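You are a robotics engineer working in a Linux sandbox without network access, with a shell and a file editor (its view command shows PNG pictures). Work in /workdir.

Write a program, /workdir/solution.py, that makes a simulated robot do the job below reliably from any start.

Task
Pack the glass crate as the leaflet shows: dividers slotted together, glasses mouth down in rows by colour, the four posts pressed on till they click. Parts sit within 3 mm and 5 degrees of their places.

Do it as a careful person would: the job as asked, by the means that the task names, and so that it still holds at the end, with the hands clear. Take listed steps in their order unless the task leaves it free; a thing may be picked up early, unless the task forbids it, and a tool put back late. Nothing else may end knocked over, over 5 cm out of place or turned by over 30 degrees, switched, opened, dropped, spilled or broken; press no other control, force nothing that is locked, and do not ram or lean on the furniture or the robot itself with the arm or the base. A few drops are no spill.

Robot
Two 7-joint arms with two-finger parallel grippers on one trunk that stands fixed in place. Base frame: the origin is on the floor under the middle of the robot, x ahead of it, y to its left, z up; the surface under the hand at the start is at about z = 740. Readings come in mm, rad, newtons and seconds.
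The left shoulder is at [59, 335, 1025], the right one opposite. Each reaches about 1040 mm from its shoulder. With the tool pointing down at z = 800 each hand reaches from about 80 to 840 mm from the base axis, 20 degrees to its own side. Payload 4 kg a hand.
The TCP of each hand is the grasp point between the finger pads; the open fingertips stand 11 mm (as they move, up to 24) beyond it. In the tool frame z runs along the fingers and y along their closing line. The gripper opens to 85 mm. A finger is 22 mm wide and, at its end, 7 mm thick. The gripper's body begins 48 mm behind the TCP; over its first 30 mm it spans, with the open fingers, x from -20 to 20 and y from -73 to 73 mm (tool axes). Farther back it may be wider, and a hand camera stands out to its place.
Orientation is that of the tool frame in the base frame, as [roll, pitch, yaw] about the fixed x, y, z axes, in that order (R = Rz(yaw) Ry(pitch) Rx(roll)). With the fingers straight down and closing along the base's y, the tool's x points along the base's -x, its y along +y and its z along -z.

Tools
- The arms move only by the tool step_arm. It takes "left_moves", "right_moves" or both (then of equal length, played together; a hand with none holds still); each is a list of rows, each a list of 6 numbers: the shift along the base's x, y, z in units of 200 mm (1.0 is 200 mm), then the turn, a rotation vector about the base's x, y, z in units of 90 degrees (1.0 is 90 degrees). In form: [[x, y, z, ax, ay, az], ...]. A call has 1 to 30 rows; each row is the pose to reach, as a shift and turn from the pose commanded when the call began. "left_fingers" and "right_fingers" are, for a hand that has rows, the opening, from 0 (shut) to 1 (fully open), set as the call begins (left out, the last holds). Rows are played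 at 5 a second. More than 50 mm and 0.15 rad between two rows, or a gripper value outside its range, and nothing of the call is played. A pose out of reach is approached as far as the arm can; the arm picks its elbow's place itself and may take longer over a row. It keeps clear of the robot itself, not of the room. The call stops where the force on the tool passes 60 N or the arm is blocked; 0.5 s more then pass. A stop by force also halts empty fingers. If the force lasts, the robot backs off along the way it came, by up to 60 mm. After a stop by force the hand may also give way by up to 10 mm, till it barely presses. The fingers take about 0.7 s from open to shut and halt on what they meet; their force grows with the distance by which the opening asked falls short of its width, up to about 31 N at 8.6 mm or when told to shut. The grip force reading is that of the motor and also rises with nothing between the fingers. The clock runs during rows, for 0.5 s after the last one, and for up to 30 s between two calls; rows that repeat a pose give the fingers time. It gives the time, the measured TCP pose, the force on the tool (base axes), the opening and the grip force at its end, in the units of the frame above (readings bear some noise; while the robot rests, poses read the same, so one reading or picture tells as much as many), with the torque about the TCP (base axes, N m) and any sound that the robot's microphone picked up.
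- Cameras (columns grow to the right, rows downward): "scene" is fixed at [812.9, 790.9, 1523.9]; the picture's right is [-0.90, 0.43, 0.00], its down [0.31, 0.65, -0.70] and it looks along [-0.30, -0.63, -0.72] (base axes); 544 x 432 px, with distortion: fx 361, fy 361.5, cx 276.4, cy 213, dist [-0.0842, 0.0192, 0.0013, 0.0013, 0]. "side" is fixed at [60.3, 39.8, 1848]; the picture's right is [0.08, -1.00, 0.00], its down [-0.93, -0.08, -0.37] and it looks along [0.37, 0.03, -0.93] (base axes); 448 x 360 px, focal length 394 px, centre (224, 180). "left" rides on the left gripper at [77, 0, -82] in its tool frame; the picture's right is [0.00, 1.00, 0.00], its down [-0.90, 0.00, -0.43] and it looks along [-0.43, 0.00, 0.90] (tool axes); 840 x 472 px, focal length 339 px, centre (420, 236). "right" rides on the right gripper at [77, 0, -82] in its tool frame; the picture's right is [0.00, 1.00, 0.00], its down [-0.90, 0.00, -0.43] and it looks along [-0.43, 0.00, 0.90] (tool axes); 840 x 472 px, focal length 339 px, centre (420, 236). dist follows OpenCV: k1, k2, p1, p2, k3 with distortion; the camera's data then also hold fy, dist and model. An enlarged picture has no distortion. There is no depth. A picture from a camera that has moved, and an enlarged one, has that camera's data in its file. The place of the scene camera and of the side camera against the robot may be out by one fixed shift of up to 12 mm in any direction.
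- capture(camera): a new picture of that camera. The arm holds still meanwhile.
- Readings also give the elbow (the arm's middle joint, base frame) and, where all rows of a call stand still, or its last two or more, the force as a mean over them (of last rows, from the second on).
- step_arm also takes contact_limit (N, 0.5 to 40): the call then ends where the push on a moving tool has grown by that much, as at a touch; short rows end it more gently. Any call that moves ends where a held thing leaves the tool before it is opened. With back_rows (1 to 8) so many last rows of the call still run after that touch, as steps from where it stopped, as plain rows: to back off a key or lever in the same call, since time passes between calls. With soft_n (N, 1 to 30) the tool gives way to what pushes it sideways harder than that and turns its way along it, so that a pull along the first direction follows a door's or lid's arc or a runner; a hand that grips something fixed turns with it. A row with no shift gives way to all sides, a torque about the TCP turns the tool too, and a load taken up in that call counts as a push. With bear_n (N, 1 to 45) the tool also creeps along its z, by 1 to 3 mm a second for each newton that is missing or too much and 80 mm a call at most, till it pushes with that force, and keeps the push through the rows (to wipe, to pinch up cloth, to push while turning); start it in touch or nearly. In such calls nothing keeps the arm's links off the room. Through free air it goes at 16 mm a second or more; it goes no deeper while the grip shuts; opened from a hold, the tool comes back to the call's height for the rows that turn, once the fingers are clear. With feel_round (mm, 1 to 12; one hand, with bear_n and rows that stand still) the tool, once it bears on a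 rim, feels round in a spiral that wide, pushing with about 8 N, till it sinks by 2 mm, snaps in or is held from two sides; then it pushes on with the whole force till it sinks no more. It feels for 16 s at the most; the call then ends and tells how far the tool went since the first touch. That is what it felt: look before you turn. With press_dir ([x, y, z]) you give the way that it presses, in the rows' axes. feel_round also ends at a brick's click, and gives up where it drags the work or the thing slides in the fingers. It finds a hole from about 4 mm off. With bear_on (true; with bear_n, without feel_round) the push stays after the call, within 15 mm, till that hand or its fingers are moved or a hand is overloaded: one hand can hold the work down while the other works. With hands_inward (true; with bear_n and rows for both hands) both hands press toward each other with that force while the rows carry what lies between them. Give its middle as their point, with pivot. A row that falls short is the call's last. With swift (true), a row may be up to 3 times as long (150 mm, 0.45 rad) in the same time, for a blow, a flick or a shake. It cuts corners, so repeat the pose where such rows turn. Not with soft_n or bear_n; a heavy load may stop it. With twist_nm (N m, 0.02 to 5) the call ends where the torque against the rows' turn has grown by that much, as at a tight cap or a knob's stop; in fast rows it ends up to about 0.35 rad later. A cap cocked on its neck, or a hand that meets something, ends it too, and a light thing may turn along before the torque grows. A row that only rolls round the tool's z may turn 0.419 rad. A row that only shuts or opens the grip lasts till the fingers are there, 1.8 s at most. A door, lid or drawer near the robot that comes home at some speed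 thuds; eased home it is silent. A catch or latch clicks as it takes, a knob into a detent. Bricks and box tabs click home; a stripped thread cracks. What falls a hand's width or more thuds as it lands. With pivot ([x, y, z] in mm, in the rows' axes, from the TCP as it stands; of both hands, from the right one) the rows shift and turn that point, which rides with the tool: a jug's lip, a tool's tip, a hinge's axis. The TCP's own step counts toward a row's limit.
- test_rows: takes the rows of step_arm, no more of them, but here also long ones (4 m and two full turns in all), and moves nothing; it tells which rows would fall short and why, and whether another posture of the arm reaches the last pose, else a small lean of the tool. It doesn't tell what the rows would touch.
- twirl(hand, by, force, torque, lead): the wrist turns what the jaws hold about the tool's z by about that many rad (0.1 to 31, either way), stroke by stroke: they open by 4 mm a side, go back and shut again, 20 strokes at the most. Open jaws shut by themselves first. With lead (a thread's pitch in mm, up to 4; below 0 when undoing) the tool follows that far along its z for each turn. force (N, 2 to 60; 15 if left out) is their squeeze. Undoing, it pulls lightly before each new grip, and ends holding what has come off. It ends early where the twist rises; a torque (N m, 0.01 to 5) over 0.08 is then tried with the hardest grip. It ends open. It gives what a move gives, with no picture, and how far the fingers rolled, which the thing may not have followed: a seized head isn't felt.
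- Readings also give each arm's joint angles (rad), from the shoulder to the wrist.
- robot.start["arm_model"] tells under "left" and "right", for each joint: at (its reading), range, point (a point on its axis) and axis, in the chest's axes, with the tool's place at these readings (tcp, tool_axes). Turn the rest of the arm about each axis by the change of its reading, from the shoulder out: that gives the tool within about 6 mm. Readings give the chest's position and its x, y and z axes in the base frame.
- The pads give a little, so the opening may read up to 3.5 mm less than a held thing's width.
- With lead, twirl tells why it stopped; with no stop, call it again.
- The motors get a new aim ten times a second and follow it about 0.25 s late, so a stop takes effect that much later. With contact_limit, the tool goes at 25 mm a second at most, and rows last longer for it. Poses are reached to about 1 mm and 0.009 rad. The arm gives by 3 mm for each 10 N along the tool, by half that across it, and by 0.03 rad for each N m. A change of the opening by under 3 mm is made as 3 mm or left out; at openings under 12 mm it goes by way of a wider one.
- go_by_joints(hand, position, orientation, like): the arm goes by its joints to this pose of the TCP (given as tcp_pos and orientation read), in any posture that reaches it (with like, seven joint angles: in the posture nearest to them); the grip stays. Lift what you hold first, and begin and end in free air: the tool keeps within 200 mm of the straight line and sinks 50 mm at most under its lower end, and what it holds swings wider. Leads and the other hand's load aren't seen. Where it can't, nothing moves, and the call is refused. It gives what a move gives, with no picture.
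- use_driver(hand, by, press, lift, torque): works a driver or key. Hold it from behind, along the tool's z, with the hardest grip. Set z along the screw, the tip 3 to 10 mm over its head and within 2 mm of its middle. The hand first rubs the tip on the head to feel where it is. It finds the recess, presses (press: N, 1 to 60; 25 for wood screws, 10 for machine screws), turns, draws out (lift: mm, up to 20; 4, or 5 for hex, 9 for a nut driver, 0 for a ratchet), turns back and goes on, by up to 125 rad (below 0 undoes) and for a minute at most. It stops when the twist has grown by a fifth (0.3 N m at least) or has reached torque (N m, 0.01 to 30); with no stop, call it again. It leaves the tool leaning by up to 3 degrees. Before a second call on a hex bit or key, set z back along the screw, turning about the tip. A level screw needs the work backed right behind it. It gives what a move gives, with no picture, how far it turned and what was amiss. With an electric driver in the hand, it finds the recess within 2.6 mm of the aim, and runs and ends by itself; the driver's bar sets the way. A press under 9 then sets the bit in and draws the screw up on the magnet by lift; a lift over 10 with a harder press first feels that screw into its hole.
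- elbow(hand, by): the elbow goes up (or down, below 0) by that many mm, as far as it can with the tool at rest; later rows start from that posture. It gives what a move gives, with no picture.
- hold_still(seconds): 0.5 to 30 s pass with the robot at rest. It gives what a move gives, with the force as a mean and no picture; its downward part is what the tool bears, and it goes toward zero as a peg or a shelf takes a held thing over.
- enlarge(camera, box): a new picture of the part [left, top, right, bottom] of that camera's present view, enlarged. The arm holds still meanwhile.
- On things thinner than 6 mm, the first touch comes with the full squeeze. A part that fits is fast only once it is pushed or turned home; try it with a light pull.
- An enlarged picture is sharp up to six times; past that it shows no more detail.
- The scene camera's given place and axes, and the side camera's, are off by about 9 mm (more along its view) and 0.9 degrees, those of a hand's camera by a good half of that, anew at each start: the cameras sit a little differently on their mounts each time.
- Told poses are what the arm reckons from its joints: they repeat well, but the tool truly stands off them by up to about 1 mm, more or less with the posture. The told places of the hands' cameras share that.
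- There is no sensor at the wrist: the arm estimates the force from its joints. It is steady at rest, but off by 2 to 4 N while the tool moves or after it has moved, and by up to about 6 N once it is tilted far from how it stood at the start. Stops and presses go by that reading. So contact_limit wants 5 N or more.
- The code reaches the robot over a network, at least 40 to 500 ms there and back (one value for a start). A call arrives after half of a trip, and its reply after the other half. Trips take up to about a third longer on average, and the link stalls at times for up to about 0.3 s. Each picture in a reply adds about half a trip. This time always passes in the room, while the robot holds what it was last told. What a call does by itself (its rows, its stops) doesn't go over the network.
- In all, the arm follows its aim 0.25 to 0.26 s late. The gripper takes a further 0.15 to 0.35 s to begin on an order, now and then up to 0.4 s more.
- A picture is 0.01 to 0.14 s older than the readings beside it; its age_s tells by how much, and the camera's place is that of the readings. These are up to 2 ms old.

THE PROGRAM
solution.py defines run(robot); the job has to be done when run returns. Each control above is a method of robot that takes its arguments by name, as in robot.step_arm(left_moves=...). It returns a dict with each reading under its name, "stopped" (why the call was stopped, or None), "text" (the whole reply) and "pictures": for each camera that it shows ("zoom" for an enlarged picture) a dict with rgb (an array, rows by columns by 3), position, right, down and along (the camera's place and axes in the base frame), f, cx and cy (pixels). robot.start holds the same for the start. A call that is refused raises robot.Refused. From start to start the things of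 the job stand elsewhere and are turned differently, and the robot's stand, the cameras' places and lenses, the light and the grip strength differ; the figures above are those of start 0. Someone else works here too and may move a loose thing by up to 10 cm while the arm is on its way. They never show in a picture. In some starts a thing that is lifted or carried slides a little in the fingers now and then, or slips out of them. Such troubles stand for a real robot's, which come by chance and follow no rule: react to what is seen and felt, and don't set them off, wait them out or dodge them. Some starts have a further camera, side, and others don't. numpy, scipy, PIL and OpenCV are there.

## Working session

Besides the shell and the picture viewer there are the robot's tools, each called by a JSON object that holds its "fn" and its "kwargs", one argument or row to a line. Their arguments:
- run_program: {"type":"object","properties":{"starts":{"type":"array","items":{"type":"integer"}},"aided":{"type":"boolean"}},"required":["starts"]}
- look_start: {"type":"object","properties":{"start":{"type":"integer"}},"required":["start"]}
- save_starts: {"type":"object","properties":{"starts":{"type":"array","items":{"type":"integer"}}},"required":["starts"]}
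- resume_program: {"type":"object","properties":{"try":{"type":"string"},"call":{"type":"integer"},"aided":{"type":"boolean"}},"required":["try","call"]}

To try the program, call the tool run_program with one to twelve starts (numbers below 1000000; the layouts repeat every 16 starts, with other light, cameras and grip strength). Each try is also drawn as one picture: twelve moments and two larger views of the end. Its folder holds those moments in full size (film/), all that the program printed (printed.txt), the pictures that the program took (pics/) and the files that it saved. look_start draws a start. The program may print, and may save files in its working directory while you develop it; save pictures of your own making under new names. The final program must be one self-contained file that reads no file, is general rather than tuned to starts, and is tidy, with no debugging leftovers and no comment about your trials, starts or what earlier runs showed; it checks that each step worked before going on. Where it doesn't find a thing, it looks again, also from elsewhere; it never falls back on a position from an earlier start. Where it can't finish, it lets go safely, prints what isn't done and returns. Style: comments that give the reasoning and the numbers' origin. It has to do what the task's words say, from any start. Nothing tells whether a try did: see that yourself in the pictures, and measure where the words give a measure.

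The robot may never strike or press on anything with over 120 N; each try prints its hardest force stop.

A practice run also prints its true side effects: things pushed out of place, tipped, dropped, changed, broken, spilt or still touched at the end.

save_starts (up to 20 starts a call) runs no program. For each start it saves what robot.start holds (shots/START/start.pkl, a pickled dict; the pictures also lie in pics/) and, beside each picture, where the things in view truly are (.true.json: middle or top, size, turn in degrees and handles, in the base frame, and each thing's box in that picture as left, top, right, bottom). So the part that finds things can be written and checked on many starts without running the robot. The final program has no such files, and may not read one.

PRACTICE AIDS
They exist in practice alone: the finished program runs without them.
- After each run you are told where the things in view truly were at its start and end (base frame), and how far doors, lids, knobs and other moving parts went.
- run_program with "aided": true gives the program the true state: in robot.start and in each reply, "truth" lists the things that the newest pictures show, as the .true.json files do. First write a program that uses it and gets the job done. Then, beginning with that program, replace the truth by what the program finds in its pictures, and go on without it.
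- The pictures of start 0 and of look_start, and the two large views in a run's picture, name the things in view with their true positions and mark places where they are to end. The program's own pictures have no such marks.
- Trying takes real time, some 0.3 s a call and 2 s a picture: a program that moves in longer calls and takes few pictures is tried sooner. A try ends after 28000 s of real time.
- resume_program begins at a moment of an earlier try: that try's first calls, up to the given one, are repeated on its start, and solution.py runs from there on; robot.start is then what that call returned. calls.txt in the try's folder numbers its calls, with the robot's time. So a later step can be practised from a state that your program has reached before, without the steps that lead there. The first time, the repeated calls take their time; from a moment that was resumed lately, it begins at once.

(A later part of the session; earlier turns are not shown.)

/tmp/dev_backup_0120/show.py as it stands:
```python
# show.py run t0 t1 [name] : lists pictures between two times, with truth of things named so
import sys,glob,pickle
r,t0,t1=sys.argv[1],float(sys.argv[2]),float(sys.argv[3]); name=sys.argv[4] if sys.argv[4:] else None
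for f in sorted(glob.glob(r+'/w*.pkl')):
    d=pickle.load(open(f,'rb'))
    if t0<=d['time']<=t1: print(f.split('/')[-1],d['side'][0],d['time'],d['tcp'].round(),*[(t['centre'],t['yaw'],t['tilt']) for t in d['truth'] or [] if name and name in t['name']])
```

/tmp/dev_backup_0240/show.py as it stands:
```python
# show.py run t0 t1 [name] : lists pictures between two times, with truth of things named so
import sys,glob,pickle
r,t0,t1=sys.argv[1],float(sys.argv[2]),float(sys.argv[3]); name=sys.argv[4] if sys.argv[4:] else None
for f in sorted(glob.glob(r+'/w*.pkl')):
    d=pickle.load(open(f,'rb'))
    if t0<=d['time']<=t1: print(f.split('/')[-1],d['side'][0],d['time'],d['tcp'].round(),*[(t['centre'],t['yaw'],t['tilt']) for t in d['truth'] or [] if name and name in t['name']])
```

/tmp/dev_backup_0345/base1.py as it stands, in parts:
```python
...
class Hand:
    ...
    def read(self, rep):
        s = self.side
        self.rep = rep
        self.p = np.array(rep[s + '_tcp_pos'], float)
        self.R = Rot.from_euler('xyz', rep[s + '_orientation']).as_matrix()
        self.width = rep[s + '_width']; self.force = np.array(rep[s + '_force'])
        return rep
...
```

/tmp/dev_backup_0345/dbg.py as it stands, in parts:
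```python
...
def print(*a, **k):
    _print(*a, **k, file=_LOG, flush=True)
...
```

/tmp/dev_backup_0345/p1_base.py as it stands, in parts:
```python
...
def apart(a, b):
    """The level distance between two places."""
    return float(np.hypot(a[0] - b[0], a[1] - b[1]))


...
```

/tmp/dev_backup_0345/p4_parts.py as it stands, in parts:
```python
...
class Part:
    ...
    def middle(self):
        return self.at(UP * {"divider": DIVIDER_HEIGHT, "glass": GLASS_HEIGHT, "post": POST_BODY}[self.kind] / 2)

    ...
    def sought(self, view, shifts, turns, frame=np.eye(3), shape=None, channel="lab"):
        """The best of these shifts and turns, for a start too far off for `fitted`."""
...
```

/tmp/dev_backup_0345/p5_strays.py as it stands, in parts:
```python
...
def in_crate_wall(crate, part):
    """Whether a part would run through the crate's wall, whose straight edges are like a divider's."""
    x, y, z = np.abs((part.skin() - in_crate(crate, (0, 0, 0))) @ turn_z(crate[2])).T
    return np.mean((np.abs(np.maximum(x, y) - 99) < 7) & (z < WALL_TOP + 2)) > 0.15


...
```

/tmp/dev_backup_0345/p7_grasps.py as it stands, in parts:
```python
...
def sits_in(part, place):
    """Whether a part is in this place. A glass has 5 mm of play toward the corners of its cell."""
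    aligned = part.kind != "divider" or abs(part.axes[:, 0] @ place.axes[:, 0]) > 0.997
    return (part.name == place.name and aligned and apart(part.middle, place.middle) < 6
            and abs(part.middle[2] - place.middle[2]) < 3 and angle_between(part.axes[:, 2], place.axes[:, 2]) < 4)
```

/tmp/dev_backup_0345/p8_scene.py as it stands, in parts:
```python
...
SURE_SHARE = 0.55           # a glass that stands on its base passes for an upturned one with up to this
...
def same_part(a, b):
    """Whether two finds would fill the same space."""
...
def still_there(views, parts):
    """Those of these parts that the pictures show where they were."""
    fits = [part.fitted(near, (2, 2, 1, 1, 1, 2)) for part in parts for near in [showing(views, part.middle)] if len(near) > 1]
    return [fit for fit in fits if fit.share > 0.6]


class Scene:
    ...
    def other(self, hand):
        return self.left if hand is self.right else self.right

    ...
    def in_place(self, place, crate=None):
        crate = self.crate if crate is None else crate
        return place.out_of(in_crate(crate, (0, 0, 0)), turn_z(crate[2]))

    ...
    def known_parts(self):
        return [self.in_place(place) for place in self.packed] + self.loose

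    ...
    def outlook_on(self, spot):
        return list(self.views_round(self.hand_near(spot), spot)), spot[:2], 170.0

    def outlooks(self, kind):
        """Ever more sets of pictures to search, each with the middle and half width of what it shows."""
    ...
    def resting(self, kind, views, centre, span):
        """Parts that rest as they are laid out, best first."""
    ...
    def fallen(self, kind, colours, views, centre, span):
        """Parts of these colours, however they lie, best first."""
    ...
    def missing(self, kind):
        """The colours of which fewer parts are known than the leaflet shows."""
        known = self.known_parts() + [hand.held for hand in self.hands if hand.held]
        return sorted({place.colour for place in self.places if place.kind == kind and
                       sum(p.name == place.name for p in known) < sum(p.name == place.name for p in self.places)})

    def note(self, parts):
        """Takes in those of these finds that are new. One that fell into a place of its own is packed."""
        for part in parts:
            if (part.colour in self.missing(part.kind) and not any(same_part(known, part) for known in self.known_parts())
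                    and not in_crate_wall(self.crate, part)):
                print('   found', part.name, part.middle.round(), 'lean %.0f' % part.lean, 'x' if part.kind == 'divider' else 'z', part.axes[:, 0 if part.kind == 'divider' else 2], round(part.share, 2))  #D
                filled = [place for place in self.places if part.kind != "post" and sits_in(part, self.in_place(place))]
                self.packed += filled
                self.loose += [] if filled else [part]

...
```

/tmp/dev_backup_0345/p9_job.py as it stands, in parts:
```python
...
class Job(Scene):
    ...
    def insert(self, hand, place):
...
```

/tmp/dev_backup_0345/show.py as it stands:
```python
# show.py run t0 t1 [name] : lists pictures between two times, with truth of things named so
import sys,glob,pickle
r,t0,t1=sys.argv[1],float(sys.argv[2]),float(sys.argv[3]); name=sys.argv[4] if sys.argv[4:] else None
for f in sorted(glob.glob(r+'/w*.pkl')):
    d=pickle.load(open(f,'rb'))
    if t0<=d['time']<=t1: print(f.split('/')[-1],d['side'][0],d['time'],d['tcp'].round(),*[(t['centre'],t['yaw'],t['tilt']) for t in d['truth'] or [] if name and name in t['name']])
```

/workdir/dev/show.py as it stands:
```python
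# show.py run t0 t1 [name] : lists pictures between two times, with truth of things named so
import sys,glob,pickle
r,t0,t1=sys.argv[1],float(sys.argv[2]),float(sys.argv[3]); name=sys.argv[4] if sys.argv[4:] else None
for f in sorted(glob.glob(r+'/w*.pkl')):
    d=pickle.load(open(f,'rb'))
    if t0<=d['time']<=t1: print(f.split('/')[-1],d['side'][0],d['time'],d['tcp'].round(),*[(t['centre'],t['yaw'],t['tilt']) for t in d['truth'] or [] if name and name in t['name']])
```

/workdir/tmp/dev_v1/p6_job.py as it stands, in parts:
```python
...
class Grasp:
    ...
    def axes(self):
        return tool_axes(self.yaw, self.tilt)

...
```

```bash
cd /workdir; cat tmp/a.py; python3 dev/show.py runs/022_start65 290 340; python3 dev/show.py runs/022_start94 380 410; cat dev/t_find.py | head -60; cat dev/lib.py
```

```text
exec(open('/workdir/dev/lib.py').read())
ims=[]
for f in sys.argv[1:]:
    v=load(f); ims.append(cv2.resize(v.rgb,None,fx=0.75,fy=0.75,interpolation=cv2.INTER_AREA))
sheet(ims,2,labels=[f[5:] for f in sys.argv[1:]])
w031_check.pkl l 297.1 [ 334. -104.  920.]
w032_survey.pkl r 305.0 [ 502.  -87. 1013.]
w033_survey.pkl r 308.9 [ 695. -250. 1018.]
w034_survey.pkl r 311.7 [ 483. -280. 1019.]
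w035_survey.pkl r 315.7 [ 503. -353. 1012.]
w036_take.pkl r 335.4 [ 491. -382.  861.]
w036_views_round.pkl r 381.3 [ 372. -251.  929.]
w037_views_round.pkl r 385.4 [ 360. -287.  929.]
w038_views_round.pkl r 392.2 [ 344. -226.  929.]
w039_survey.pkl r 396.2 [ 502.  -87. 1012.]
w040_survey.pkl r 400.5 [ 696. -250. 1017.]
w041_survey.pkl r 403.6 [ 482. -280. 1020.]
w042_survey.pkl r 408.0 [ 502. -353. 1012.]
exec(open('/workdir/dev/lib.py').read())
M,C=pickle.load(open('/workdir/tmp/mounts.pkl','rb'))
what=sys.argv[1]
def sets():
    for s in sorted(RUNS): yield s,views(s,'left',('survey',),M),truth(s)
    for r,a in (('009_start5',6),('009_start5',20),('009_start5',57),('009_start9',52),('009_start9',64)):
        V=[load(glob.glob('/workdir/runs/%s/w%03d*'%(r,a+k))[0]) for k in range(3)]
        yield r,V,[t for v in V for t in v.truth]
for s,V,T in sets():
    t0=time.time()
    tray=Tray(V,(500,350),330)
    if what=='d':
        D=find_dividers(V,tray.origin,190,bearing(tray.axes[:,1])+np.arange(-4,4.1,1.),tray.floor_at); tr=[t for t in T if t['name'].endswith('divider')]
        o=[]
        for d in D:
            t=min(tr,key=lambda t:apart(t['centre'],d.origin)); e=((d.middle-t['centre'])@d.axes)[:2]
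            o.append('%s%.2f/%.2f %s'%(d.colour[0],d.score,d.share,'ok' if np.abs(e).max()<2.5 and d.colour in t['name'] else np.round(e)))
        print(s,*o,'%.1fs'%(time.time()-t0),sep=' | ')
    if what=='p':
        P=find_posts(V,(400,380),330,tray.floor_at)
        print(s,*['(%.0f,%.0f,%.0f) %s %.2f/%.2f'%(*p.middle,'up' if p.lean<45 else '%.0f'%bearing(p.axes[:,2]),p.score,p.share) for p in P],'%.1fs'%(time.time()-t0),sep=' | ')
import sys,pickle,time,glob,json,os
_parts=[p for p in('p1_base','p2_edges','p3_crate','p4_parts','p5_strays') if os.path.exists(f'/workdir/dev/{p}.py')]
exec(''.join(open(f'/workdir/dev/{p}.py').read() for p in _parts))
np.set_printoptions(precision=2,suppress=True,linewidth=200)
from PIL import Image, ImageDraw
def load(f,mount=None):
    d=pickle.load(open(f,'rb'))
    v=View(dict(rgb=cv2.imdecode(d['png'],1),f=d['f'],cx=d['c'][0],cy=d['c'][1]),d['tcp'],d['axes'],d['opening'],d['mount'] if mount is None else mount)
    v.d=d; v.side=d['side']; v.tag=d['tag']; v.truth=d['truth']; v.file=f
    return v.veil_fingers()
RUNS={int(p.split('start')[1]):p for p in glob.glob('/workdir/runs/00[67]_start*')}
def views(s,side=None,tags=None,mounts=None):
    out=[]
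    for f in sorted(glob.glob(RUNS[s]+'/w*.pkl')):
        if tags and not any(f.endswith(t+'.pkl') for t in tags): continue
        v=load(f)
        if side and v.side!=side: continue
        if mounts: v.remount(mounts[s,v.side]); v.veil_fingers()
        out.append(v)
    return out
def truth(s):
    T={}
    for f in glob.glob(f'/workdir/shots/{s%16}/pics/*.true.json'):
        for t in json.load(open(f))['things']: T[(t['name'],tuple(t['centre']))]=t
    return [T[k] for k in sorted(T)]
def crop(v,centre,half,scale,edges=None,pts=None):
    c=v.project(np.array(centre,float)) if len(centre)==3 else np.array(centre,float)
    hx,hy=(half,half) if np.isscalar(half) else half
    M=np.array([[scale,0,-(c[0]-hx-0.5)*scale-0.5],[0,scale,-(c[1]-hy-0.5)*scale-0.5]])
    im=cv2.warpAffine(v.rgb,M,(int(2*hx*scale),int(2*hy*scale)),flags=cv2.INTER_CUBIC)
    P=[]
    if edges is not None: P.append((edges[:,0],(255,255,0)))
    if pts is not None: P.append((np.array(pts,float),(0,255,255)))
    for p,col in P:
        for u in (v.project(p)-c+[hx,hy])*scale-0.5:
            if np.abs(u).max()<1e4: cv2.circle(im,(int(u[0]*16),int(u[1]*16)),14,col,-1,cv2.LINE_AA,4)
    return im
def sheet(ims,cols,out='/workdir/tmp/o.png',labels=None):
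    w=max(i.shape[1] for i in ims);h=max(i.shape[0] for i in ims)
    W=np.zeros((h*((len(ims)+cols-1)//cols),w*cols,3),np.uint8)
    for k,i in enumerate(ims):
        if i.ndim==2: i=np.dstack([i]*3)
        i=np.ascontiguousarray(np.clip(i,0,255).astype(np.uint8))
        if labels: cv2.putText(i,str(labels[k]),(3,12),0,0.4,(255,255,0),1,cv2.LINE_AA)
        W[h*(k//cols):h*(k//cols)+i.shape[0],w*(k%cols):w*(k%cols)+i.shape[1]]=i
    Image.fromarray(W).save(out)
```

```bash
cd /workdir; python3 tmp/a.py runs/022_start65/w03[2-5]_survey.pkl
```

```text
(no output)
```

View /workdir/tmp/o.png

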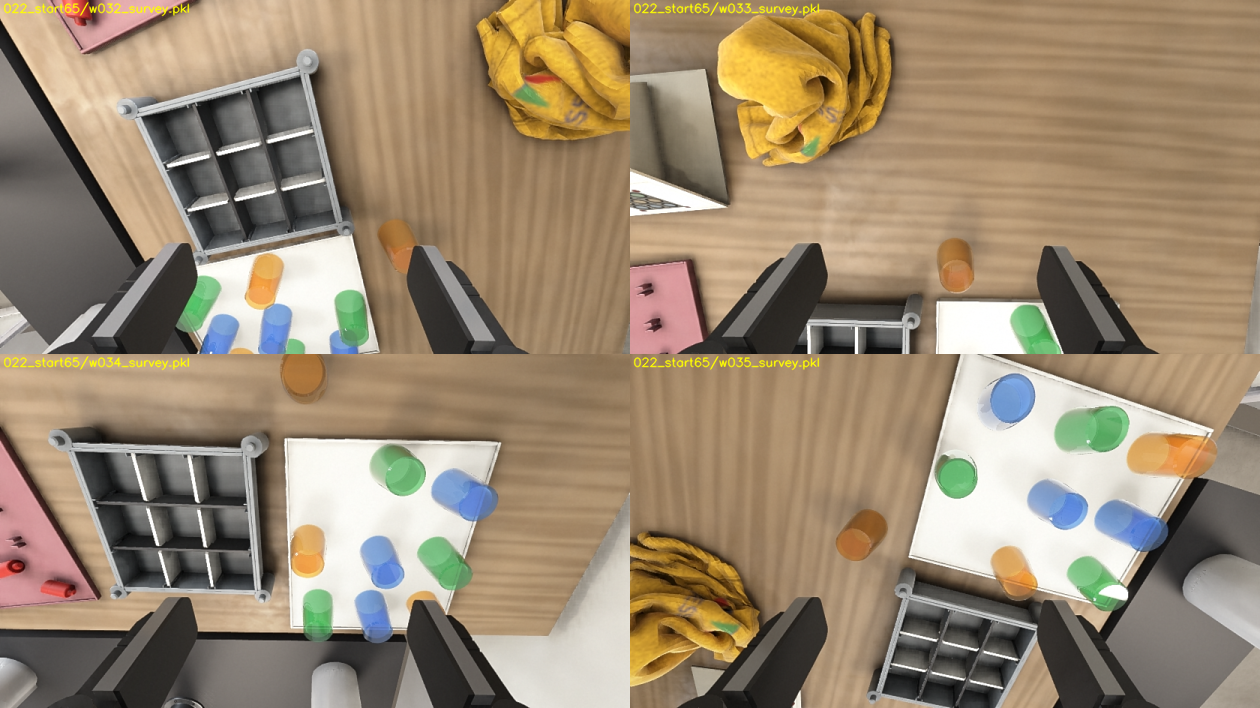

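```bash
cd /workdir; for r in runs/01[67]_* runs/02[12]_*; do n=$(grep -n -m1 "^outlook glass" $r/log.txt | cut -d: -f1); [ -n "$n" ] && { l=$(sed -n ${n}p $r/log.txt); case "$l" in *"missing []") ;; *) echo "$r $l"; sed -n "$((n+1)),$((n+4))p" $r/log.txt | grep "found\|outlook" | cut -c1-110;; esac; }; done; ls runs | cut -c1-3 | uniq -c | tail -12; cat dev/p5_strays.py
```

```text
runs/016_start10 outlook glass [ 570. -230.] 7 missing ['blue', 'green', 'orange']
   found blue glass [ 324. -208.  778.] lean 0 z [0. 0. 1.] 0.66
   found blue glass [ 425. -214.  780.] lean 0 z [0. 0. 1.] 0.64
   found green glass [ 327. -120.  780.] lean 0 z [0. 0. 1.] 0.59
   found green glass [ 669. -212.  772.] lean 0 z [0. 0. 1.] 0.56
runs/016_start11 outlook glass [ 570. -230.] 9 missing ['blue', 'orange']
   found blue glass [ 482. -204.  779.] lean 0 z [0. 0. 1.] 0.71
   found orange glass [ 346. -271.  779.] lean 0 z [0. 0. 1.] 0.6
runs/016_start4 outlook glass [ 570. -230.] 9 missing ['blue', 'green', 'orange']
   found green glass [ 463. -128.  780.] lean 0 z [0. 0. 1.] 0.63
   found blue glass [ 469. -216.  780.] lean 0 z [0. 0. 1.] 0.63
   found orange glass [ 476. -303.  781.] lean 0 z [0. 0. 1.] 0.61
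   found orange glass [ 566. -117.  773.] lean 0 z [-0.  0.  1.] 0.46
runs/017_start48 outlook glass [ 570. -230.] 9 missing ['orange']
   found orange glass [ 540. -137.  780.] lean 0 z [0. 0. 1.] 0.56
runs/017_start49 outlook glass [ 570. -230.] 11 missing ['orange']
   found orange glass [ 255. -469.  773.] lean 0 z [0. 0. 1.] 0.54
runs/021_start54 outlook glass [ 570. -230.] 9 missing ['orange']
   found orange glass [ 355. -432.  780.] lean 0 z [0. 0. 1.] 0.66
runs/021_start59 outlook glass [ 570. -230.] 9 missing ['orange']
   found orange glass [ 346. -273.  780.] lean 0 z [0. 0. 1.] 0.59
runs/021_start60 outlook glass [ 570. -230.] 10 missing ['blue', 'green', 'orange']
   found blue glass [ 268. -321.  781.] lean 0 z [0. 0. 1.] 0.62
   found orange glass [881. -69. 769.] lean 118 z [ 0.7   0.54 -0.47] 0.62
   found green glass [ 262. -232.  781.] lean 0 z [ 0. -0.  1.] 0.55
runs/022_start65 outlook glass [ 570. -230.] 10 missing ['blue', 'green', 'orange']
   found green glass [ 260. -292.  773.] lean 159 z [ 0.34  0.07 -0.94] 0.57
   found blue glass [ 263. -379.  781.] lean 0 z [0. 0. 1.] 0.52
   found orange glass [ 256. -468.  773.] lean 0 z [0. 0. 1.] 0.52
runs/022_start66 outlook glass [ 570. -230.] 9 missing ['orange']
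   found orange glass [ 540. -136.  781.] lean 0 z [0. 0. 1.] 0.5
runs/022_start67 outlook glass [ 570. -230.] 9 missing ['green', 'orange']
   found green glass [ 426. -207.  781.] lean 0 z [0. 0. 1.] 0.69
   found orange glass [ 431. -382.  782.] lean 0 z [0. 0. 1.] 0.62
runs/022_start68 outlook glass [ 570. -230.] 7 missing ['blue']
   found blue glass [ 676. -289.  780.] lean 0 z [0. 0. 1.] 0.8
   found blue glass [ 471. -215.  779.] lean 0 z [0. 0. 1.] 0.7
runs/022_start87 outlook glass [ 570. -230.] 9 missing ['orange']
   found orange glass [ 674. -139.  781.] lean 0 z [0. 0. 1.] 0.58
runs/022_start94 outlook glass [ 570. -230.] 9 missing ['orange']
   found orange glass [880. -48. 753.] lean 54 z [0.68 0.44 0.59] 0.58
      4 011
     12 012
      6 013
      4 014
      8 015
      8 016
     10 017
      1 018
      1 019
      1 020
     10 021
     10 022
# ---------------------------------------------------------------------------
# Finding parts that have fallen, and may lie in any way
# ---------------------------------------------------------------------------
FREE_POSE = (4, 4, 4, 8, 8, 8)
LOWEST, HIGHEST = TABLE - 3.0, TABLE + 115.0        # a part may lie on the packed crate


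def axes_about(z):
    """Axes with this z; their y is level."""
    y = unit(np.cross(UP, z)) if abs(z[2]) < 0.9999 else heading(90)
    return np.stack([np.cross(y, z), y, z], axis=1)


def all_directions(count):
    heights = np.linspace(1, -1, count)
    return [np.sqrt(1 - z * z) * heading(137.5 * n) + z * UP for n, z in enumerate(heights)]


def support(views, edges_in, shifts=np.zeros((1, 3)), blur=1.0):
    """How well all pictures bear out the edges that edges_in(view) gives, for each shift."""
    return np.mean([view.score_shifts(unsigned(edges_in(view)), "lab", shifts, blur) for view in views], axis=0)


def merit(views, part):
    """Of a fitted part, 0 to 2."""
    return part.share + support(views, part.edges)[0]


def showing(views, place):
    """The pictures that have this place well inside their frame."""
    return [view for view in views if np.all(np.abs(view.project(place) - view.middle) < view.middle - 15)]


def has_colour(hue, colour):
    """What lies behind a glass tints it; all that, in light and shade, lies between grey and the table's hue."""
    if colour == "red":
        return hue[..., 0] > RED
    plain = np.clip(hue @ TABLE_HUE / (TABLE_HUE @ TABLE_HUE), 0, 1)[..., None] * TABLE_HUE
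    return ((np.linalg.norm(hue - HUES[colour], axis=-1) < 0.78 * np.linalg.norm(HUES[colour]))
            & (np.linalg.norm(hue - plain, axis=-1) > 7))


def coloured_lumps(views, centre, span, colour, size):
    """The middles of lumps of about this size that have the colour in all pictures of them."""
    step = size / 7
    layers = []
    heights = np.arange(TABLE + step / 2, HIGHEST, step)
    for z in heights:
        points = plan_points(centre, 0.0, span, step, z)
        layers.append(share_of_views(views, points, lambda hue: has_colour(hue, colour), 2) > 0.7)
    filled = uniform_filter(np.float32(layers), 7, mode="constant")
    return [np.r_[points[i][:2], heights[filled[:, i[0], i[1]].argmax()]] for i in peaks(filled.max(axis=0), 0.25, 4)[:4]]


def find_fallen_round(views, centre, span, kind, colour):
    """Glasses or posts: each lump of their colour is tried with its axis every 17 degrees."""
    size = 2 * GLASS_BASE if kind == "glass" else 2 * POST_RADIUS
    shifts = grid(*[(size / 4, size / 12)] * 3)
    found = []
    for lump in coloured_lumps(views, centre, span, colour, size):
        near, starts = showing(views, lump), []
        for direction in all_directions(140):
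            part = Part(kind, colour, lump, axes_about(direction))
            part.origin += lump - part.middle
            scores = support(near, part.edges, shifts, 2.0)
            starts.append((scores.max(), part.moved(part.origin + shifts[scores.argmax()])))
        starts = [part for _, part in sorted(starts, key=lambda start: -start[0])[:5]]
        starts += [part.nudged(np.array([0, 0, 0, 0, 180.0, 0]), part.axes) for part in starts[:2]]
        fits = [part.fitted(near, FREE_POSE, reaches=(8, 6, 4, 3, 2, 2)) for part in starts] if len(near) > 1 else []
        best = max(fits, key=lambda fit: merit(near, fit), default=None)
        # True ones have a merit of 1.3 (glass) and 1.6 (post) or more; lumps of other things less.
        if best and merit(near, best) > (1.15 if kind == "glass" else 1.52):
            best.axes = axes_about(best.axes[:, 2]) if best.lean > 5 else np.eye(3)
            found.append(best)
    return found


def straight_edges(view):
    """The rays to both ends of each long straight edge that has something grey at its side."""
    lab = view.channel("lab")
    plain = np.uint8(np.clip(2.5 * lab[..., 0], 0, 255)), np.uint8(np.clip(60 + 3 * lab[..., 1], 0, 255))
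    found = [cv2.createLineSegmentDetector().detect(image)[0] for image in plain]
    ends = np.concatenate([np.zeros((0, 1, 4))] + [lines for lines in found if lines is not None]).reshape(-1, 2, 2) + 0.5
    ends = ends[np.linalg.norm(ends[:, 1] - ends[:, 0], axis=1) > 45]
    middles, across = ends.mean(axis=1)[:, None], unit(ends[:, 1] - ends[:, 0])[:, None, ::-1] * [1, -1]
    beside = middles + across * np.array([[-3.0], [3.0]])
    grey = (np.linalg.norm(pick(view.channel("hue"), beside), axis=-1) < 13) & view.sees(beside)
    ends = ends[grey.any(axis=1)]
    return unit(np.concatenate([(ends - view.middle) / view.focus, np.ones((len(ends), 2, 1))], axis=-1) @ view.to_camera)


def lines_in_space(views, centre, span):
    """Stretches of line over the table that two pictures agree on, by their two ends."""
    rays, lines = [straight_edges(view) for view in views], [np.zeros((0, 2, 3))]
    for a, b in itertools.permutations(range(len(views)), 2):
        # An edge and the eye span a plane; the other picture's rays meet it at the line's ends.
        normals = unit(np.cross(rays[b][:, 0], rays[b][:, 1]))
        steepness = np.einsum("aek,bk->abe", rays[a], normals)
        reach = (normals @ (views[b].eye - views[a].eye))[:, None] / np.where(np.abs(steepness) < 0.1, np.nan, steepness)
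        ends = views[a].eye + reach[..., None] * rays[a][:, None]
        along, middle = ends[:, :, 1] - ends[:, :, 0], ends.mean(axis=2)
        length = np.linalg.norm(along, axis=-1)
        overlap = np.einsum("abk,bk->ab", unit(middle - views[b].eye), unit(rays[b].sum(axis=1)))
        good = ((ends[..., 2].min(axis=-1) > LOWEST) & (ends[..., 2].max(axis=-1) < HIGHEST) & (length > 40)
                & (length < DIVIDER_LENGTH + 6) & (np.abs(along[..., 2]) < 0.5 * length)
                & (np.abs(middle[..., :2] - centre[:2]).max(axis=-1) < span)
                & (overlap > np.einsum("bk,bk->b", rays[b][:, 0], unit(rays[b].sum(axis=1)))))
        lines.append(ends[good])
    return np.concatenate(lines)


def divider_on_line(views, ends):
    """The likeliest divider that has this line for a long edge, and its score."""
    middle, along = ends.mean(axis=0), unit(ends[1] - ends[0])
    frame = axes_about(along)
    edge = line(*ends, 20)
    angles = np.radians(np.arange(0, 360, 4))
    ways = np.cos(angles)[:, None] * frame[:, 0] + np.sin(angles)[:, None] * frame[:, 1]
    ways = ways[middle[2] + DIVIDER_HEIGHT * ways[:, 2] > LOWEST]
    up = ways[support(views, lambda _: edge, DIVIDER_HEIGHT * ways).argmax()]
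    divider = Part("divider", None, middle, np.stack([along, np.cross(up, along), up], axis=1))
    shifts = grid((98 - np.linalg.norm(ends[1] - ends[0]) / 2, 1.5)) * along
    outline = [divider.at(corners) for corners in ([(-94, 0, 4), (-94, 0, 32)], [(94, 0, 4), (94, 0, 32)],
                                                   [(-90, 0, 0), (90, 0, 0)], [(-90, 0, 36), (90, 0, 36)])]
    scores = np.prod([support(views, lambda _: line(*side, 12), shifts, 1.5) for side in outline], axis=0)
    return scores.max(), divider.moved(middle + shifts[scores.argmax()])


def in_crate_wall(crate, part):
    """Whether a part would run through the crate's wall, whose straight edges are like a divider's."""
    x, y, z = np.abs((part.skin() - in_crate(crate, (0, 0, 0))) @ turn_z(crate[2])).T
    return np.mean((np.abs(np.maximum(x, y) - 99) < 7) & (z < WALL_TOP + 2)) > 0.15


def plain_shares(views, divider):
    """How much of the face, but for its slots, is of each of the dividers' colours."""
    xs = np.arange(-88, 89, 8)
    face = divider.at(box_corners(xs[np.abs(np.abs(xs) - GUIDE_AT) > 4], [0], (7, 18, 29)))
    white, black = [], []
    for view in views:
        uv = view.project(face)
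        uv = uv[view.sees(uv)]
        if len(uv):
            light = pick(view.channel("lab"), uv)[:, 0, 0] / np.median(view.channel("lab")[view.clear > 0, 0])
            grey = np.linalg.norm(pick(view.channel("hue"), uv)[:, 0], axis=1) < 9
            white, black = white + list(grey & (light > 1.05)), black + list(light < 0.85)
    return {"white": np.mean(white or [0]), "black": np.mean(black or [0])}


def as_true_divider(views, strip):
    """A list of the one (worth, divider) that a fitted strip is, or of none. A divider is plain white or
    black, and its slots tell which way up it belongs; one that stands on an edge has likely not turned over."""
    plain = plain_shares(views, strip)
    colour = max(plain, key=plain.get)
    ways = sorted((strip, strip.nudged(np.array([0, 0, 0, 180.0, 0, 0]), strip.axes)), key=lambda way: way.lean)
    slots = [support(views, lambda view: way.edges(view, slot_shape))[0] for way in ways]
    lead = (slots[0] - slots[1]) * (1 if colour == "white" else -1)
    standing = ways[0].lean < 45
    divider = ways[int(lead < (-0.3 if standing else 0.0))]
    divider.colour, divider.share = colour, strip.share
    divider.slots = (plain[colour], lead)  #D
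    sure = abs(lead) > 0.12 or (standing and strip.share > 0.83 and merit(views, strip) > 1.5)
    return [(merit(views, strip) + plain[colour], divider)] if sure and plain[colour] > 0.7 else []


def find_fallen_dividers(views, centre, span, crate):
    """Dividers, best first, by long edges that several pictures agree on."""
    lines = lines_in_space(views, np.asarray(centre), span)
    starts = [divider_on_line(near, ends) for ends in lines[:800] for near in [showing(views, ends.mean(axis=0))] if len(near) > 1]
    print('lines', len(lines))  #D
    tried, found = [], []
    for _, start in sorted(starts, key=lambda start: -start[0]):
        near = showing(views, start.middle)
        if (len(tried) < 25 and len(near) > 1 and not in_crate_wall(crate, start)
                and all(np.linalg.norm(start.middle - other) > 6 for other in tried)):
            tried.append(start.middle)
            # Each edge is a pair of lines, 4 mm apart, so there are several fair fits close by.
            fits = [start.nudged(np.array([0, aside, 0, roll, 0, 0.0]), start.axes).fitted(near, FREE_POSE)
                    for aside in (-2, 2) for roll in (-6, 0, 6)]
            divider = max(fits, key=lambda fit: fit.share)
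            if merit(near, divider) > 1.36 and not in_crate_wall(crate, divider):
                found += as_true_divider(near, divider)
    return [divider for _, divider in sorted(found, key=lambda find: -find[0])]
```

```bash
cd /workdir; sed -n 70,88p runs/022_start71/log.txt | cut -c1-200; echo; sed -n 160,200p runs/022_start78/log.txt | cut -c1-200; echo; sed -n 220,232p runs/022_start64/log.txt | cut -c1-200
```

```text
   crate [-0.73  0.19  0.09  0.27] 0.96
   check [-0.68  0.55  0.48] 0.3 deg 0.87
chose green glass [ 596. -329.  781.] right pack it yaw 180 lean 10 w 46+18 cost 0.69 [ 0.  0. 42.] t 356.3
   refind [0.55 0.21 0.14] 0.86
   gripped 0.0 [0.05 0.25 0.34] [ 0.6 -0.3  1.3]
Setback: the fingers didn't close on the green glass.
   found green glass [ 675. -318.  781.] lean 0 z [ 0. -0.  1.] 0.8
   found green glass [ 478. -165.  781.] lean 0 z [ 0. -0.  1.] 0.75
   found blue glass [ 587. -241.  781.] lean 0 z [ 0. -0.  1.] 0.75
   found orange glass [ 512. -325.  781.] lean 0 z [ 0. -0.  1.] 0.74
   found blue glass [ 487. -252.  781.] lean 0 z [ 0. -0.  1.] 0.7
   found blue glass [ 850. -239.  773.] lean 0 z [-0.  0.  1.] 0.7
   found orange glass [ 576. -154.  781.] lean 0 z [0. 0. 1.] 0.7
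   found orange glass [ 676. -143.  781.] lean 0 z [-0. -0.  1.] 0.68
outlook glass [ 570. -230.] 8 missing []
chose green glass [ 675. -318.  781.] right pack it yaw 180 lean 10 w 46+18 cost 0.65 [ 0.  0. 42.] t 412.6
   refind [0.32 0.21 0.07] 0.9
   gripped 46.5 [ 0.07 -0.15  0.09] [-2.9  0.9  0.9]
   place yaw 235 cost 0.35

inspect blue glass [-0.58  0.02  0.45] [([0.4, 0.9], np.float64(0.78)), ([-0.4, 0.2], np.float64(0.78))]
inspect blue glass [ 0.39 -0.12  0.45] [([0.3, -0.8], np.float64(0.74)), ([-0.4, -0.0], np.float64(0.76))]
inspect blue glass [ 0.1  -0.39  0.55] [([0.1, -0.5], np.float64(0.73)), ([-0.8, 0.3], np.float64(0.73))]
   found red post [276. 173. 751.] lean 90 z [-0.13  0.99  0.  ] 0.99
   found red post [358. 276. 759.] lean 90 z [-0.07 -1.   -0.  ] 0.99
   found red post [319. 375. 759.] lean 90 z [-0.74  0.68 -0.  ] 0.95
   found red post [288. 128. 752.] lean 90 z [0.99 0.12 0.  ] 0.65
outlook post [450. 350.] 4 missing []
chose red post [358. 276. 759.] left pack it yaw 86 lean 35 w 22+10 cost 2.39 [ 1  0 20] t 712.6
   refind [-0.55  0.48 -0.59] 0.96
   gripped 21.6 [-0.13 -0.34  0.01] [0.1 0.1 2.2]
   laid [512.97 282.6  764.5 ] [ 0.03 -0.09 -0.23] [-0.4 -2.1  4.2]
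   refind [-0.51 -1.56 -0.36] 1.0
   gripped 21.6 [-0.39  0.05 -0.57] [-0.3 -1.6  0.7]
   place yaw 139 cost 0.01
   held [-0.61  0.1   0.48] tilt 0.1 0.81 w 21.6
   peg [0.21 0.74 0.  ] 0.92
   EXP error toward 108 from outward
   aimed [-0.04 -0.09 16.56]
   touched 6.859977510699423 [-1.1 -2.1  2. ]
      [left 799] the left tool went since the first touch: [-0.3, 0.2, -7.5] / heard: snap / stopped in row 2 (left hand): it sank and bears again, or is held from two sides; the commanded pose is now
   felt round -0.3400224893006225 [-0.1 -1.1  0.5]
   EXP after []
   lowered [-0.44 -0.29 -0.34] [-0.1 -1.1  0.5]
chose red post [288. 128. 752.] left pack it yaw -173 lean 40 w 22+10 cost 2.38 [ 1  0 17] t 803.0
   refind [ 4.06 -1.14 -0.07] 0.75
Setback: the fingers met something on their way to the red post.
   found red post [276. 172. 751.] lean 90 z [-0.13  0.99 -0.  ] 0.96
   found red post [290. 128. 752.] lean 90 z [0.99 0.17 0.  ] 0.81
   found red post [318. 374. 759.] lean 90 z [-0.73  0.68 -0.  ] 0.97
outlook post [450. 350.] 3 missing []
chose red post [318. 374. 759.] left lay it elsewhere yaw 137 lean 20 w 22+10 cost 3.83 [2 0 8] t 851.4
   refind [-0.38 -0.83 -0.38] 1.0
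   gripped 22.1 [ 0.57 -0.07  0.23] [-0.6 -1.4  1.5]
   laid [393.01 268.66 759.03] [ 0.28  0.11 -0.45] [-1.8 -1.3  4.1]
   refind [ 1.47  0.66 -0.25] 0.98
   gripped 22.1 [-0.49  0.92  0.32] [-0.9 -1.3  1.6]
   place yaw 94 cost 0.46
   held [-0.46  0.16 -0.51] tilt -0.3 0.81 w 21.6
   peg [ 0.58 -0.5   0.  ] 0.93
   EXP error toward -95 from outward

   refind [-0.02 -1.15 -0.17] 0.74
   gripped 41.1 [-0.15 -0.7  -0.43] [-1.1 -3.5 -0.1]
   laid [397.83 345.44 759.01] [ 0.37 -0.03 -0.76] [ 0.4 -1.6  2.3]
   refind [-3.6  -0.4   0.01] 0.29
Setback: the red post isn't where it was.
   found red post [388. 345. 759.] lean 90 z [-0.04 -1.   -0.  ] 0.92
outlook post [450. 350.] 1 missing []
chose red post [388. 345. 759.] left lay it elsewhere yaw -92 lean 35 w 22+10 cost 4.13 [1 0 8] t 1027.1
   refind [-0.25 -0.81 -0.29] 1.0
   gripped 22.1 [ 0.16 -0.44  0.4 ] [ 0.8 -1.7  1. ]
   laid [437.93 342.88 759.02] [ 0.38  0.2  -0.65] [ 0.7 -2.1  5.2]
   refind [-1.29  1.71 -0.19] 0.9
   gripped 21.6 [0.06 0.51 0.23] [-2.5 -3.2  2.2]
```

```bash
cd /workdir; awk '$1>800 && $1<832' runs/022_start78/joints.txt | cut -c1-190; python3 dev/show.py runs/022_start78 800 835 post; sed -n 225,244p runs/022_start78/log.txt | cut -c1-160
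```

```text
801.1 left [377.   72.5 823.3] yaw 139 [ 0.44  0.58 -0.34  1.93  0.29  0.68 -0.23] [ 271.   236.9 1377.1] [-0.1 -1.2  0.6] 30.5
803.0 left [377.2  72.8 868.2] yaw 139 [ 0.41  0.5  -0.38  1.88  0.25  0.81 -0.19] [ 245.9  255.9 1395. ] [-0.2 -1.4 -0.8] 30.5
804.5 left [376.8  72.2 900.4] yaw 139 [ 0.39  0.45 -0.39  1.84  0.21  0.9  -0.16] [ 228.1  266.  1405.1] [-0.6 -0.3 -1.1] 30.5
807.6 left [304.4 131.3 900. ] yaw -173 [ 0.2   0.67 -0.27  1.71 -0.2   1.39 -0.48] [ 316.2  283.1 1355.9] [ 0.7 -2.2  1.5] 30.5
809.8 left [302.6 129.7 818.7] yaw -173 [ 0.22  0.82 -0.24  1.76 -0.18  1.19 -0.44] [ 359.9  267.8 1314.1] [-0.2 -0.8  2.5] 30.5
812.2 left [308.1 129.5 819. ] yaw -173 [ 0.22  0.82 -0.24  1.74 -0.18  1.21 -0.44] [ 360.8  267.  1312. ] [-2.1 -1.3  2.1] 30.5
813.7 left [307.2 129.  819.2] yaw -173 [ 0.22  0.82 -0.24  1.74 -0.18  1.2  -0.45] [ 360.8  267.  1312. ] [-1.7 -0.7  1.8] 30.5
816.9 left [307.1 128.9 776.8] yaw -174 [ 0.23  0.91 -0.24  1.75 -0.18  1.11 -0.41] [ 384.   261.1 1285.1] [-1.5 -0.9  0. ] 30.5
818.8 left [307.5 129.1 807.1] yaw -173 [ 0.22  0.85 -0.24  1.75 -0.18  1.18 -0.43] [ 368.   267.1 1305.1] [-0.3 -1.  -0.4] 30.5
820.7 left [308.1 129.2 900.6] yaw -173 [ 0.21  0.67 -0.26  1.7  -0.21  1.39 -0.48] [ 316.   282.2 1355.9] [-1.2 -1.4 -0.2] 30.5
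824.2 left [312.3 105.7 928.5] yaw 138 [ 0.37  0.26 -0.43  2.01  0.14  0.91 -0.14] [ 159.9  297.9 1431.9] [-1.6 -0.7 -0.9] 85.1
828.5 left [275.1  98.3 928.7] yaw 68 [ 0.23  0.25 -0.71  2.07  0.21  0.89  0.9 ] [ 156.9  314.9 1434.1] [-0.8 -1.6  1.6] 85.1
w065_take.pkl l 809.8 [303. 130. 819.]
w066_views_round.pkl l 824.2 [312. 106. 928.]
w067_views_round.pkl l 828.5 [275.  98. 929.]
   lowered [-0.25 -0.18 -1.31] [ 0.9 -0.9 22.3]
chose red post [290. 128. 752.] left pack it yaw -170 lean 35 w 22+10 cost 5.52 [ 1  0 13] t 1045.7
   refind [-2.1   0.42 -0.18] 0.72
   gripped 22.1 [-0.47  0.25  0.21] [-0.5 -0.6  1.3]
   laid [512.26 282.06 764.5 ] [ 0.54 -0.76 -0.83] [ 0.2 -1.4  3.9]
   refind [-0.25  1.16 -0.03] 1.0
   gripped 21.6 [ 0.29 -0.38 -0.21] [-1.4 -0.3  1.1]
   place yaw 139 cost 0.00
   held [-0.86  0.09  1.08] tilt 0.1 0.82 w 21.6
   peg [-0.67 -0.53  0.  ] 0.82
   EXP error toward 107 from outward
   aimed [ 0.08  0.22 16.62]
   EXP first touch 6.416797473736779
   EXP let go at 0.9167974737367786
   EXP left []
   touched 2.4686782100918663 [ 2.4  1.8 -0.4]
      [right 1154] heard: snap
   pressed 1.168678210091798 [ 2.3  0.8 17. ]
   EXP after []
   pressed top right 1.0 [ 0.06 -0.58  1.17] [ 2.3  0.8 17. ]
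```

```bash
cd /workdir; python3 - <<'E'
p='dev/p8_scene.py'
s=open(p).read()
a=s.index('    def note(self, parts):')
new='''    def is_new(self, part):
        return (part.colour in self.missing(part.kind) and not any(same_part(known, part) for known in self.known_parts())
                and not in_crate_wall(self.crate, part))

    def note(self, parts):
        """Takes in those of these finds that are new. One that fell into a place of its own is packed."""
        for part in filter(self.is_new, parts):
            print('   found', part.name, part.middle.round(), 'lean %.0f' % part.lean, 'x' if part.kind == 'divider' else 'z', part.axes[:, 0 if part.kind == 'divider' else 2], round(part.share, 2))  #D
            filled = [place for place in self.places if part.kind != "post" and sits_in(part, self.in_place(place))]
            self.packed += filled
            self.loose += [] if filled else [part]

    def look_into(self, spot, sought):
        """Takes in what close pictures show round a spot where a part like this one may be."""
        outlook = self.outlook_on(spot)
        self.note([part for part in self.resting(sought.kind, *outlook) if part.share > SURE_SHARE])
        if sought.colour in self.missing(sought.kind):
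            self.note(self.fallen(sought.kind, [sought.colour], *outlook))

    def verify(self, finds, doubted):
        """Looks into those of these finds that are new, and adds them to the list `doubted`."""
        for part in filter(self.is_new, finds):
            if not any(part.name == other.name and apart(part.middle, other.middle) < 40 for other in doubted):
                print('   doubting', part.name, part.middle.round(), 'lean %.0f' % part.lean, round(part.share, 2))  #D
                doubted.append(part)
                with contextlib.suppress(OutOfReach):
                    self.look_into(part.middle, part)

    def search(self, place):
        """Finds the loose parts of this place's kind, first where the last trouble was, and looks
        farther afield as long as one is missing. From afar a fold of cloth can pass for a fallen
        glass, so finds that close pictures don't bear out only make up what is left at the end."""
        kind, spot, doubted = place.kind, self.trouble, []
        former = [part for part in self.loose if part.kind == kind]
        self.loose, self.trouble = [part for part in self.loose if part.kind != kind], None
        if spot is not None:
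            self.mishaps.insert(0, (kind, spot))
            self.look_into(spot, place)
        for outlook in self.outlooks(kind):
            found = self.resting(kind, *outlook)
            self.note([part for part in found if part.share > SURE_SHARE])
            print('outlook', kind, np.round(outlook[1]), len(found), 'missing', self.missing(kind))  #D
            self.verify(found, doubted)
            if self.missing(kind):
                self.verify(self.fallen(kind, self.missing(kind), *outlook), doubted)
                self.note(still_there(outlook[0], former))
            if not self.missing(kind):
                break
        self.note(sorted(doubted, key=lambda part: -part.share))
        self.searched.add(kind)

'''
s=s[:a]+new
open(p,'w').write(s)
E
tail -c 300 dev/p8_scene.py | cat -A | tail -4; head -3 dev/p9_job.py; cat dev/exp7.py; cat dev/mock.py | head -120
```

```text
                break$
        self.note(sorted(doubted, key=lambda part: -part.share))$
        self.searched.add(kind)$
$
# ---------------------------------------------------------------------------
# The job
# ---------------------------------------------------------------------------

# deliberate drops: (kind, n-th take of that kind) -> (tilt, swing)
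_DROPS = {('divider', 0): (0, 45), ('divider', 2): (5, 70), ('divider', 5): (8, 30), ('glass', 0): (-35, 40), ('glass', 2): (30, 50), ('post', 0): (0, 30)}
_COUNT = {}
_take = Job.take
_rng = None
def _take2(self, hand, grasp):
    global _rng
    _rng = _rng or np.random.default_rng(int(self.crate[0] * 100))
    _take(self, hand, grasp)
    kind = grasp.part.kind
    n = _COUNT[kind] = _COUNT.get(kind, -1) + 1
    if (kind, n) in _DROPS and grasp.use == PACK and _sys._getframe(1).f_code.co_name == 'fetch':
        tilt, swing = _DROPS[kind, n]
        spot = hand.tcp + _rng.uniform(0, 0.45) * np.r_[self.crate[:2] - hand.tcp[:2], 0]
        if kind == 'glass': spot[0] = max(spot[0], self.crate[0] - 40)
        hand.go(spot, tool_axes(hand.yaw + _rng.uniform(-15, 15), tilt))
        part, hand.held = hand.held, None
        way = swing * heading(_rng.uniform(0, 360))
        hand.play([(hand.tcp + s * way, hand.axes) for s in np.linspace(0.15, 1, 7)], 85)
        print('DROP', part.name, hand.tcp)
        raise Dropped(part, hand.tcp)
Job.take = _take2
_leaflet = leaflet
def _do(self):
    self.persist(self.prepare)
    for place in self.places[:7] + self.places[13:14]:
        try:
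            self.persist(self.pack, place)
        except Setback as s:
            print('Giving up on', place.name, s)
            self.leave()
    self.persist(self.inspect, 9)
Job.do = _do
# smoke test: a robot that does as told, with stored pictures.  mock.py seed failprob [stray]
import sys,pickle,glob,os,copy
os.makedirs('/workdir/tmp/mock',exist_ok=True); os.chdir('/workdir/tmp/mock')
exec(open('/workdir/dev/lib.py').read())
M,C=pickle.load(open('/workdir/tmp/mounts.pkl','rb')); s=3
VL=views(s,'left',('survey',),M); VR=views(s,'right',('survey',),M); T=truth(s)
exec(open('/workdir/solution.py').read())
c=[t for t in T if 'crate' in t['name']][0]; CR=np.array([*c['centre'][:2],wrapped(c['yaw'],90),740.])
fit_crate=lambda v,g,span=6:(g.copy(),0.9); search_crate=lambda *a:CR.copy(); mount_by_crate=lambda v,m,c:(m,c,.9)
mount_by_fingers=lambda v:(np.zeros(6),.9); fit_peg=lambda v,c,k:(in_crate(c,k),.9)
label_redness=lambda v,c:40.*(abs(c[2]-CR[2]-270)<1)
rng=np.random.default_rng(int(sys.argv[1]) if sys.argv[1:] else 0); P=float(sys.argv[2]) if sys.argv[2:] else 0
TR=Tray(VL,*AREA['left']); Tray=lambda *a:TR
ALL={'glass':find_glasses(VR,*AREA['right']),'post':find_posts(VL,*AREA['left'],TR.floor_at),'divider':find_dividers(VL,TR.origin,190,bearing(TR.axes[:,1])+np.arange(-4.,4.1),TR.floor_at)}
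if sys.argv[3:]:
    d=ALL['divider'][0]; d.axes=d.axes@turn_z(rng.uniform(-8,8))@turned_by([90,0,0]); d.origin+=[0,0,2]
    g=ALL['glass'][0]; g.axes=OVERTURNED; g.origin[2]+=66
    g=ALL['glass'][1]; g.axes=axes_about(heading(rng.uniform(0,360))); g.origin=g.origin+25*UP-33*g.axes[:,2]
def _f(k):
    def f(*a,**kw):
        out=[]
        for p in ALL[k]:
            if not any(np.linalg.norm(v.middle-p.middle)<15 for v in TAKEN): q=p.moved(p.origin); q.share=p.share; out.append(q)
        return out
    return f
find_glasses,find_dividers,find_posts=_f('glass'),_f('divider'),_f('post')
find_fallen_round=find_fallen_dividers=lambda *a:[]
def _wrap(f):
    def g(view,part,*a):
        f(view,part,*a); p=part.moved(part.origin); p.share=.9; return p
    return g
_gc=glass_colour; glass_colour=lambda *a:None
seen_closely,seen_in_hand,seen_in_place,seen_in_air=map(_wrap,(seen_closely,seen_in_hand,seen_in_place,seen_in_air))
TAKEN=[]
_co=Hand.close_on
def _c(self,grasp):
    _co(self,grasp); TAKEN.append(grasp.part)
Hand.close_on=_c
_init=Job.__init__
def _i(self,robot):
    global JOB; JOB=self; _init(self,robot)
Job.__init__=_i
class R:
    class Refused(Exception): pass
    def __init__(self):
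        self.start=pickle.load(open(f'/workdir/shots/{s}/start.pkl','rb')); self.r=dict(self.start); self.n=0
    def reply(self,**k):
        self.n+=1; self.r['time_s']=round(time.process_time(),1); return {**self.r,'text':'','stopped':None,**k}
    def elbow(self,hand,by): return self.reply()
    def capture(self,camera): return self.reply()
    def go_by_joints(self,hand,position,orientation,like):
        self.r[hand+'_tcp_pos']=position; self.r[hand+'_orientation']=orientation; self.r[hand+'_joint angles']=like; return self.reply()
    def step_arm(self,**k):
        h='left' if 'left_moves' in k else 'right'; rows=np.array(k[h+'_moves']); assert 1<=len(rows)<=30
        full=np.r_[np.zeros((1,6)),rows]; Rr=Rotation.from_rotvec(full[:,3:]*90,degrees=True)
        assert np.linalg.norm(np.diff(full[:,:3],axis=0),axis=1).max()*200<=50 and (Rr[1:]*Rr[:-1].inv()).magnitude().max()<=.15
        self.r[h+'_tcp_pos']=list(self.r[h+'_tcp_pos']+rows[-1,:3]*200)
        self.r[h+'_orientation']=list((Rr[-1]*Rotation.from_euler('xyz',self.r[h+'_orientation'])).as_euler('xyz'))
        if h+'_fingers' in k:
            f=sys._getframe()
            while f and 'grasp' not in f.f_locals: f=f.f_back
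            self.r[h+'_width']=k[h+'_fingers']*85 or (f.f_locals['grasp'].width if f else 0)
        if rng.random()<P/3: self.r[h+'_width']=0.
        if rng.random()<P: return self.reply(stopped='blocked')
        return self.reply(text='heard: snap' if k.get('contact_limit',0)>15 and rng.random()>10*P else '')
r=R(); run(r); _print=__builtins__.print; _print('calls',r.n,time.process_time())
```

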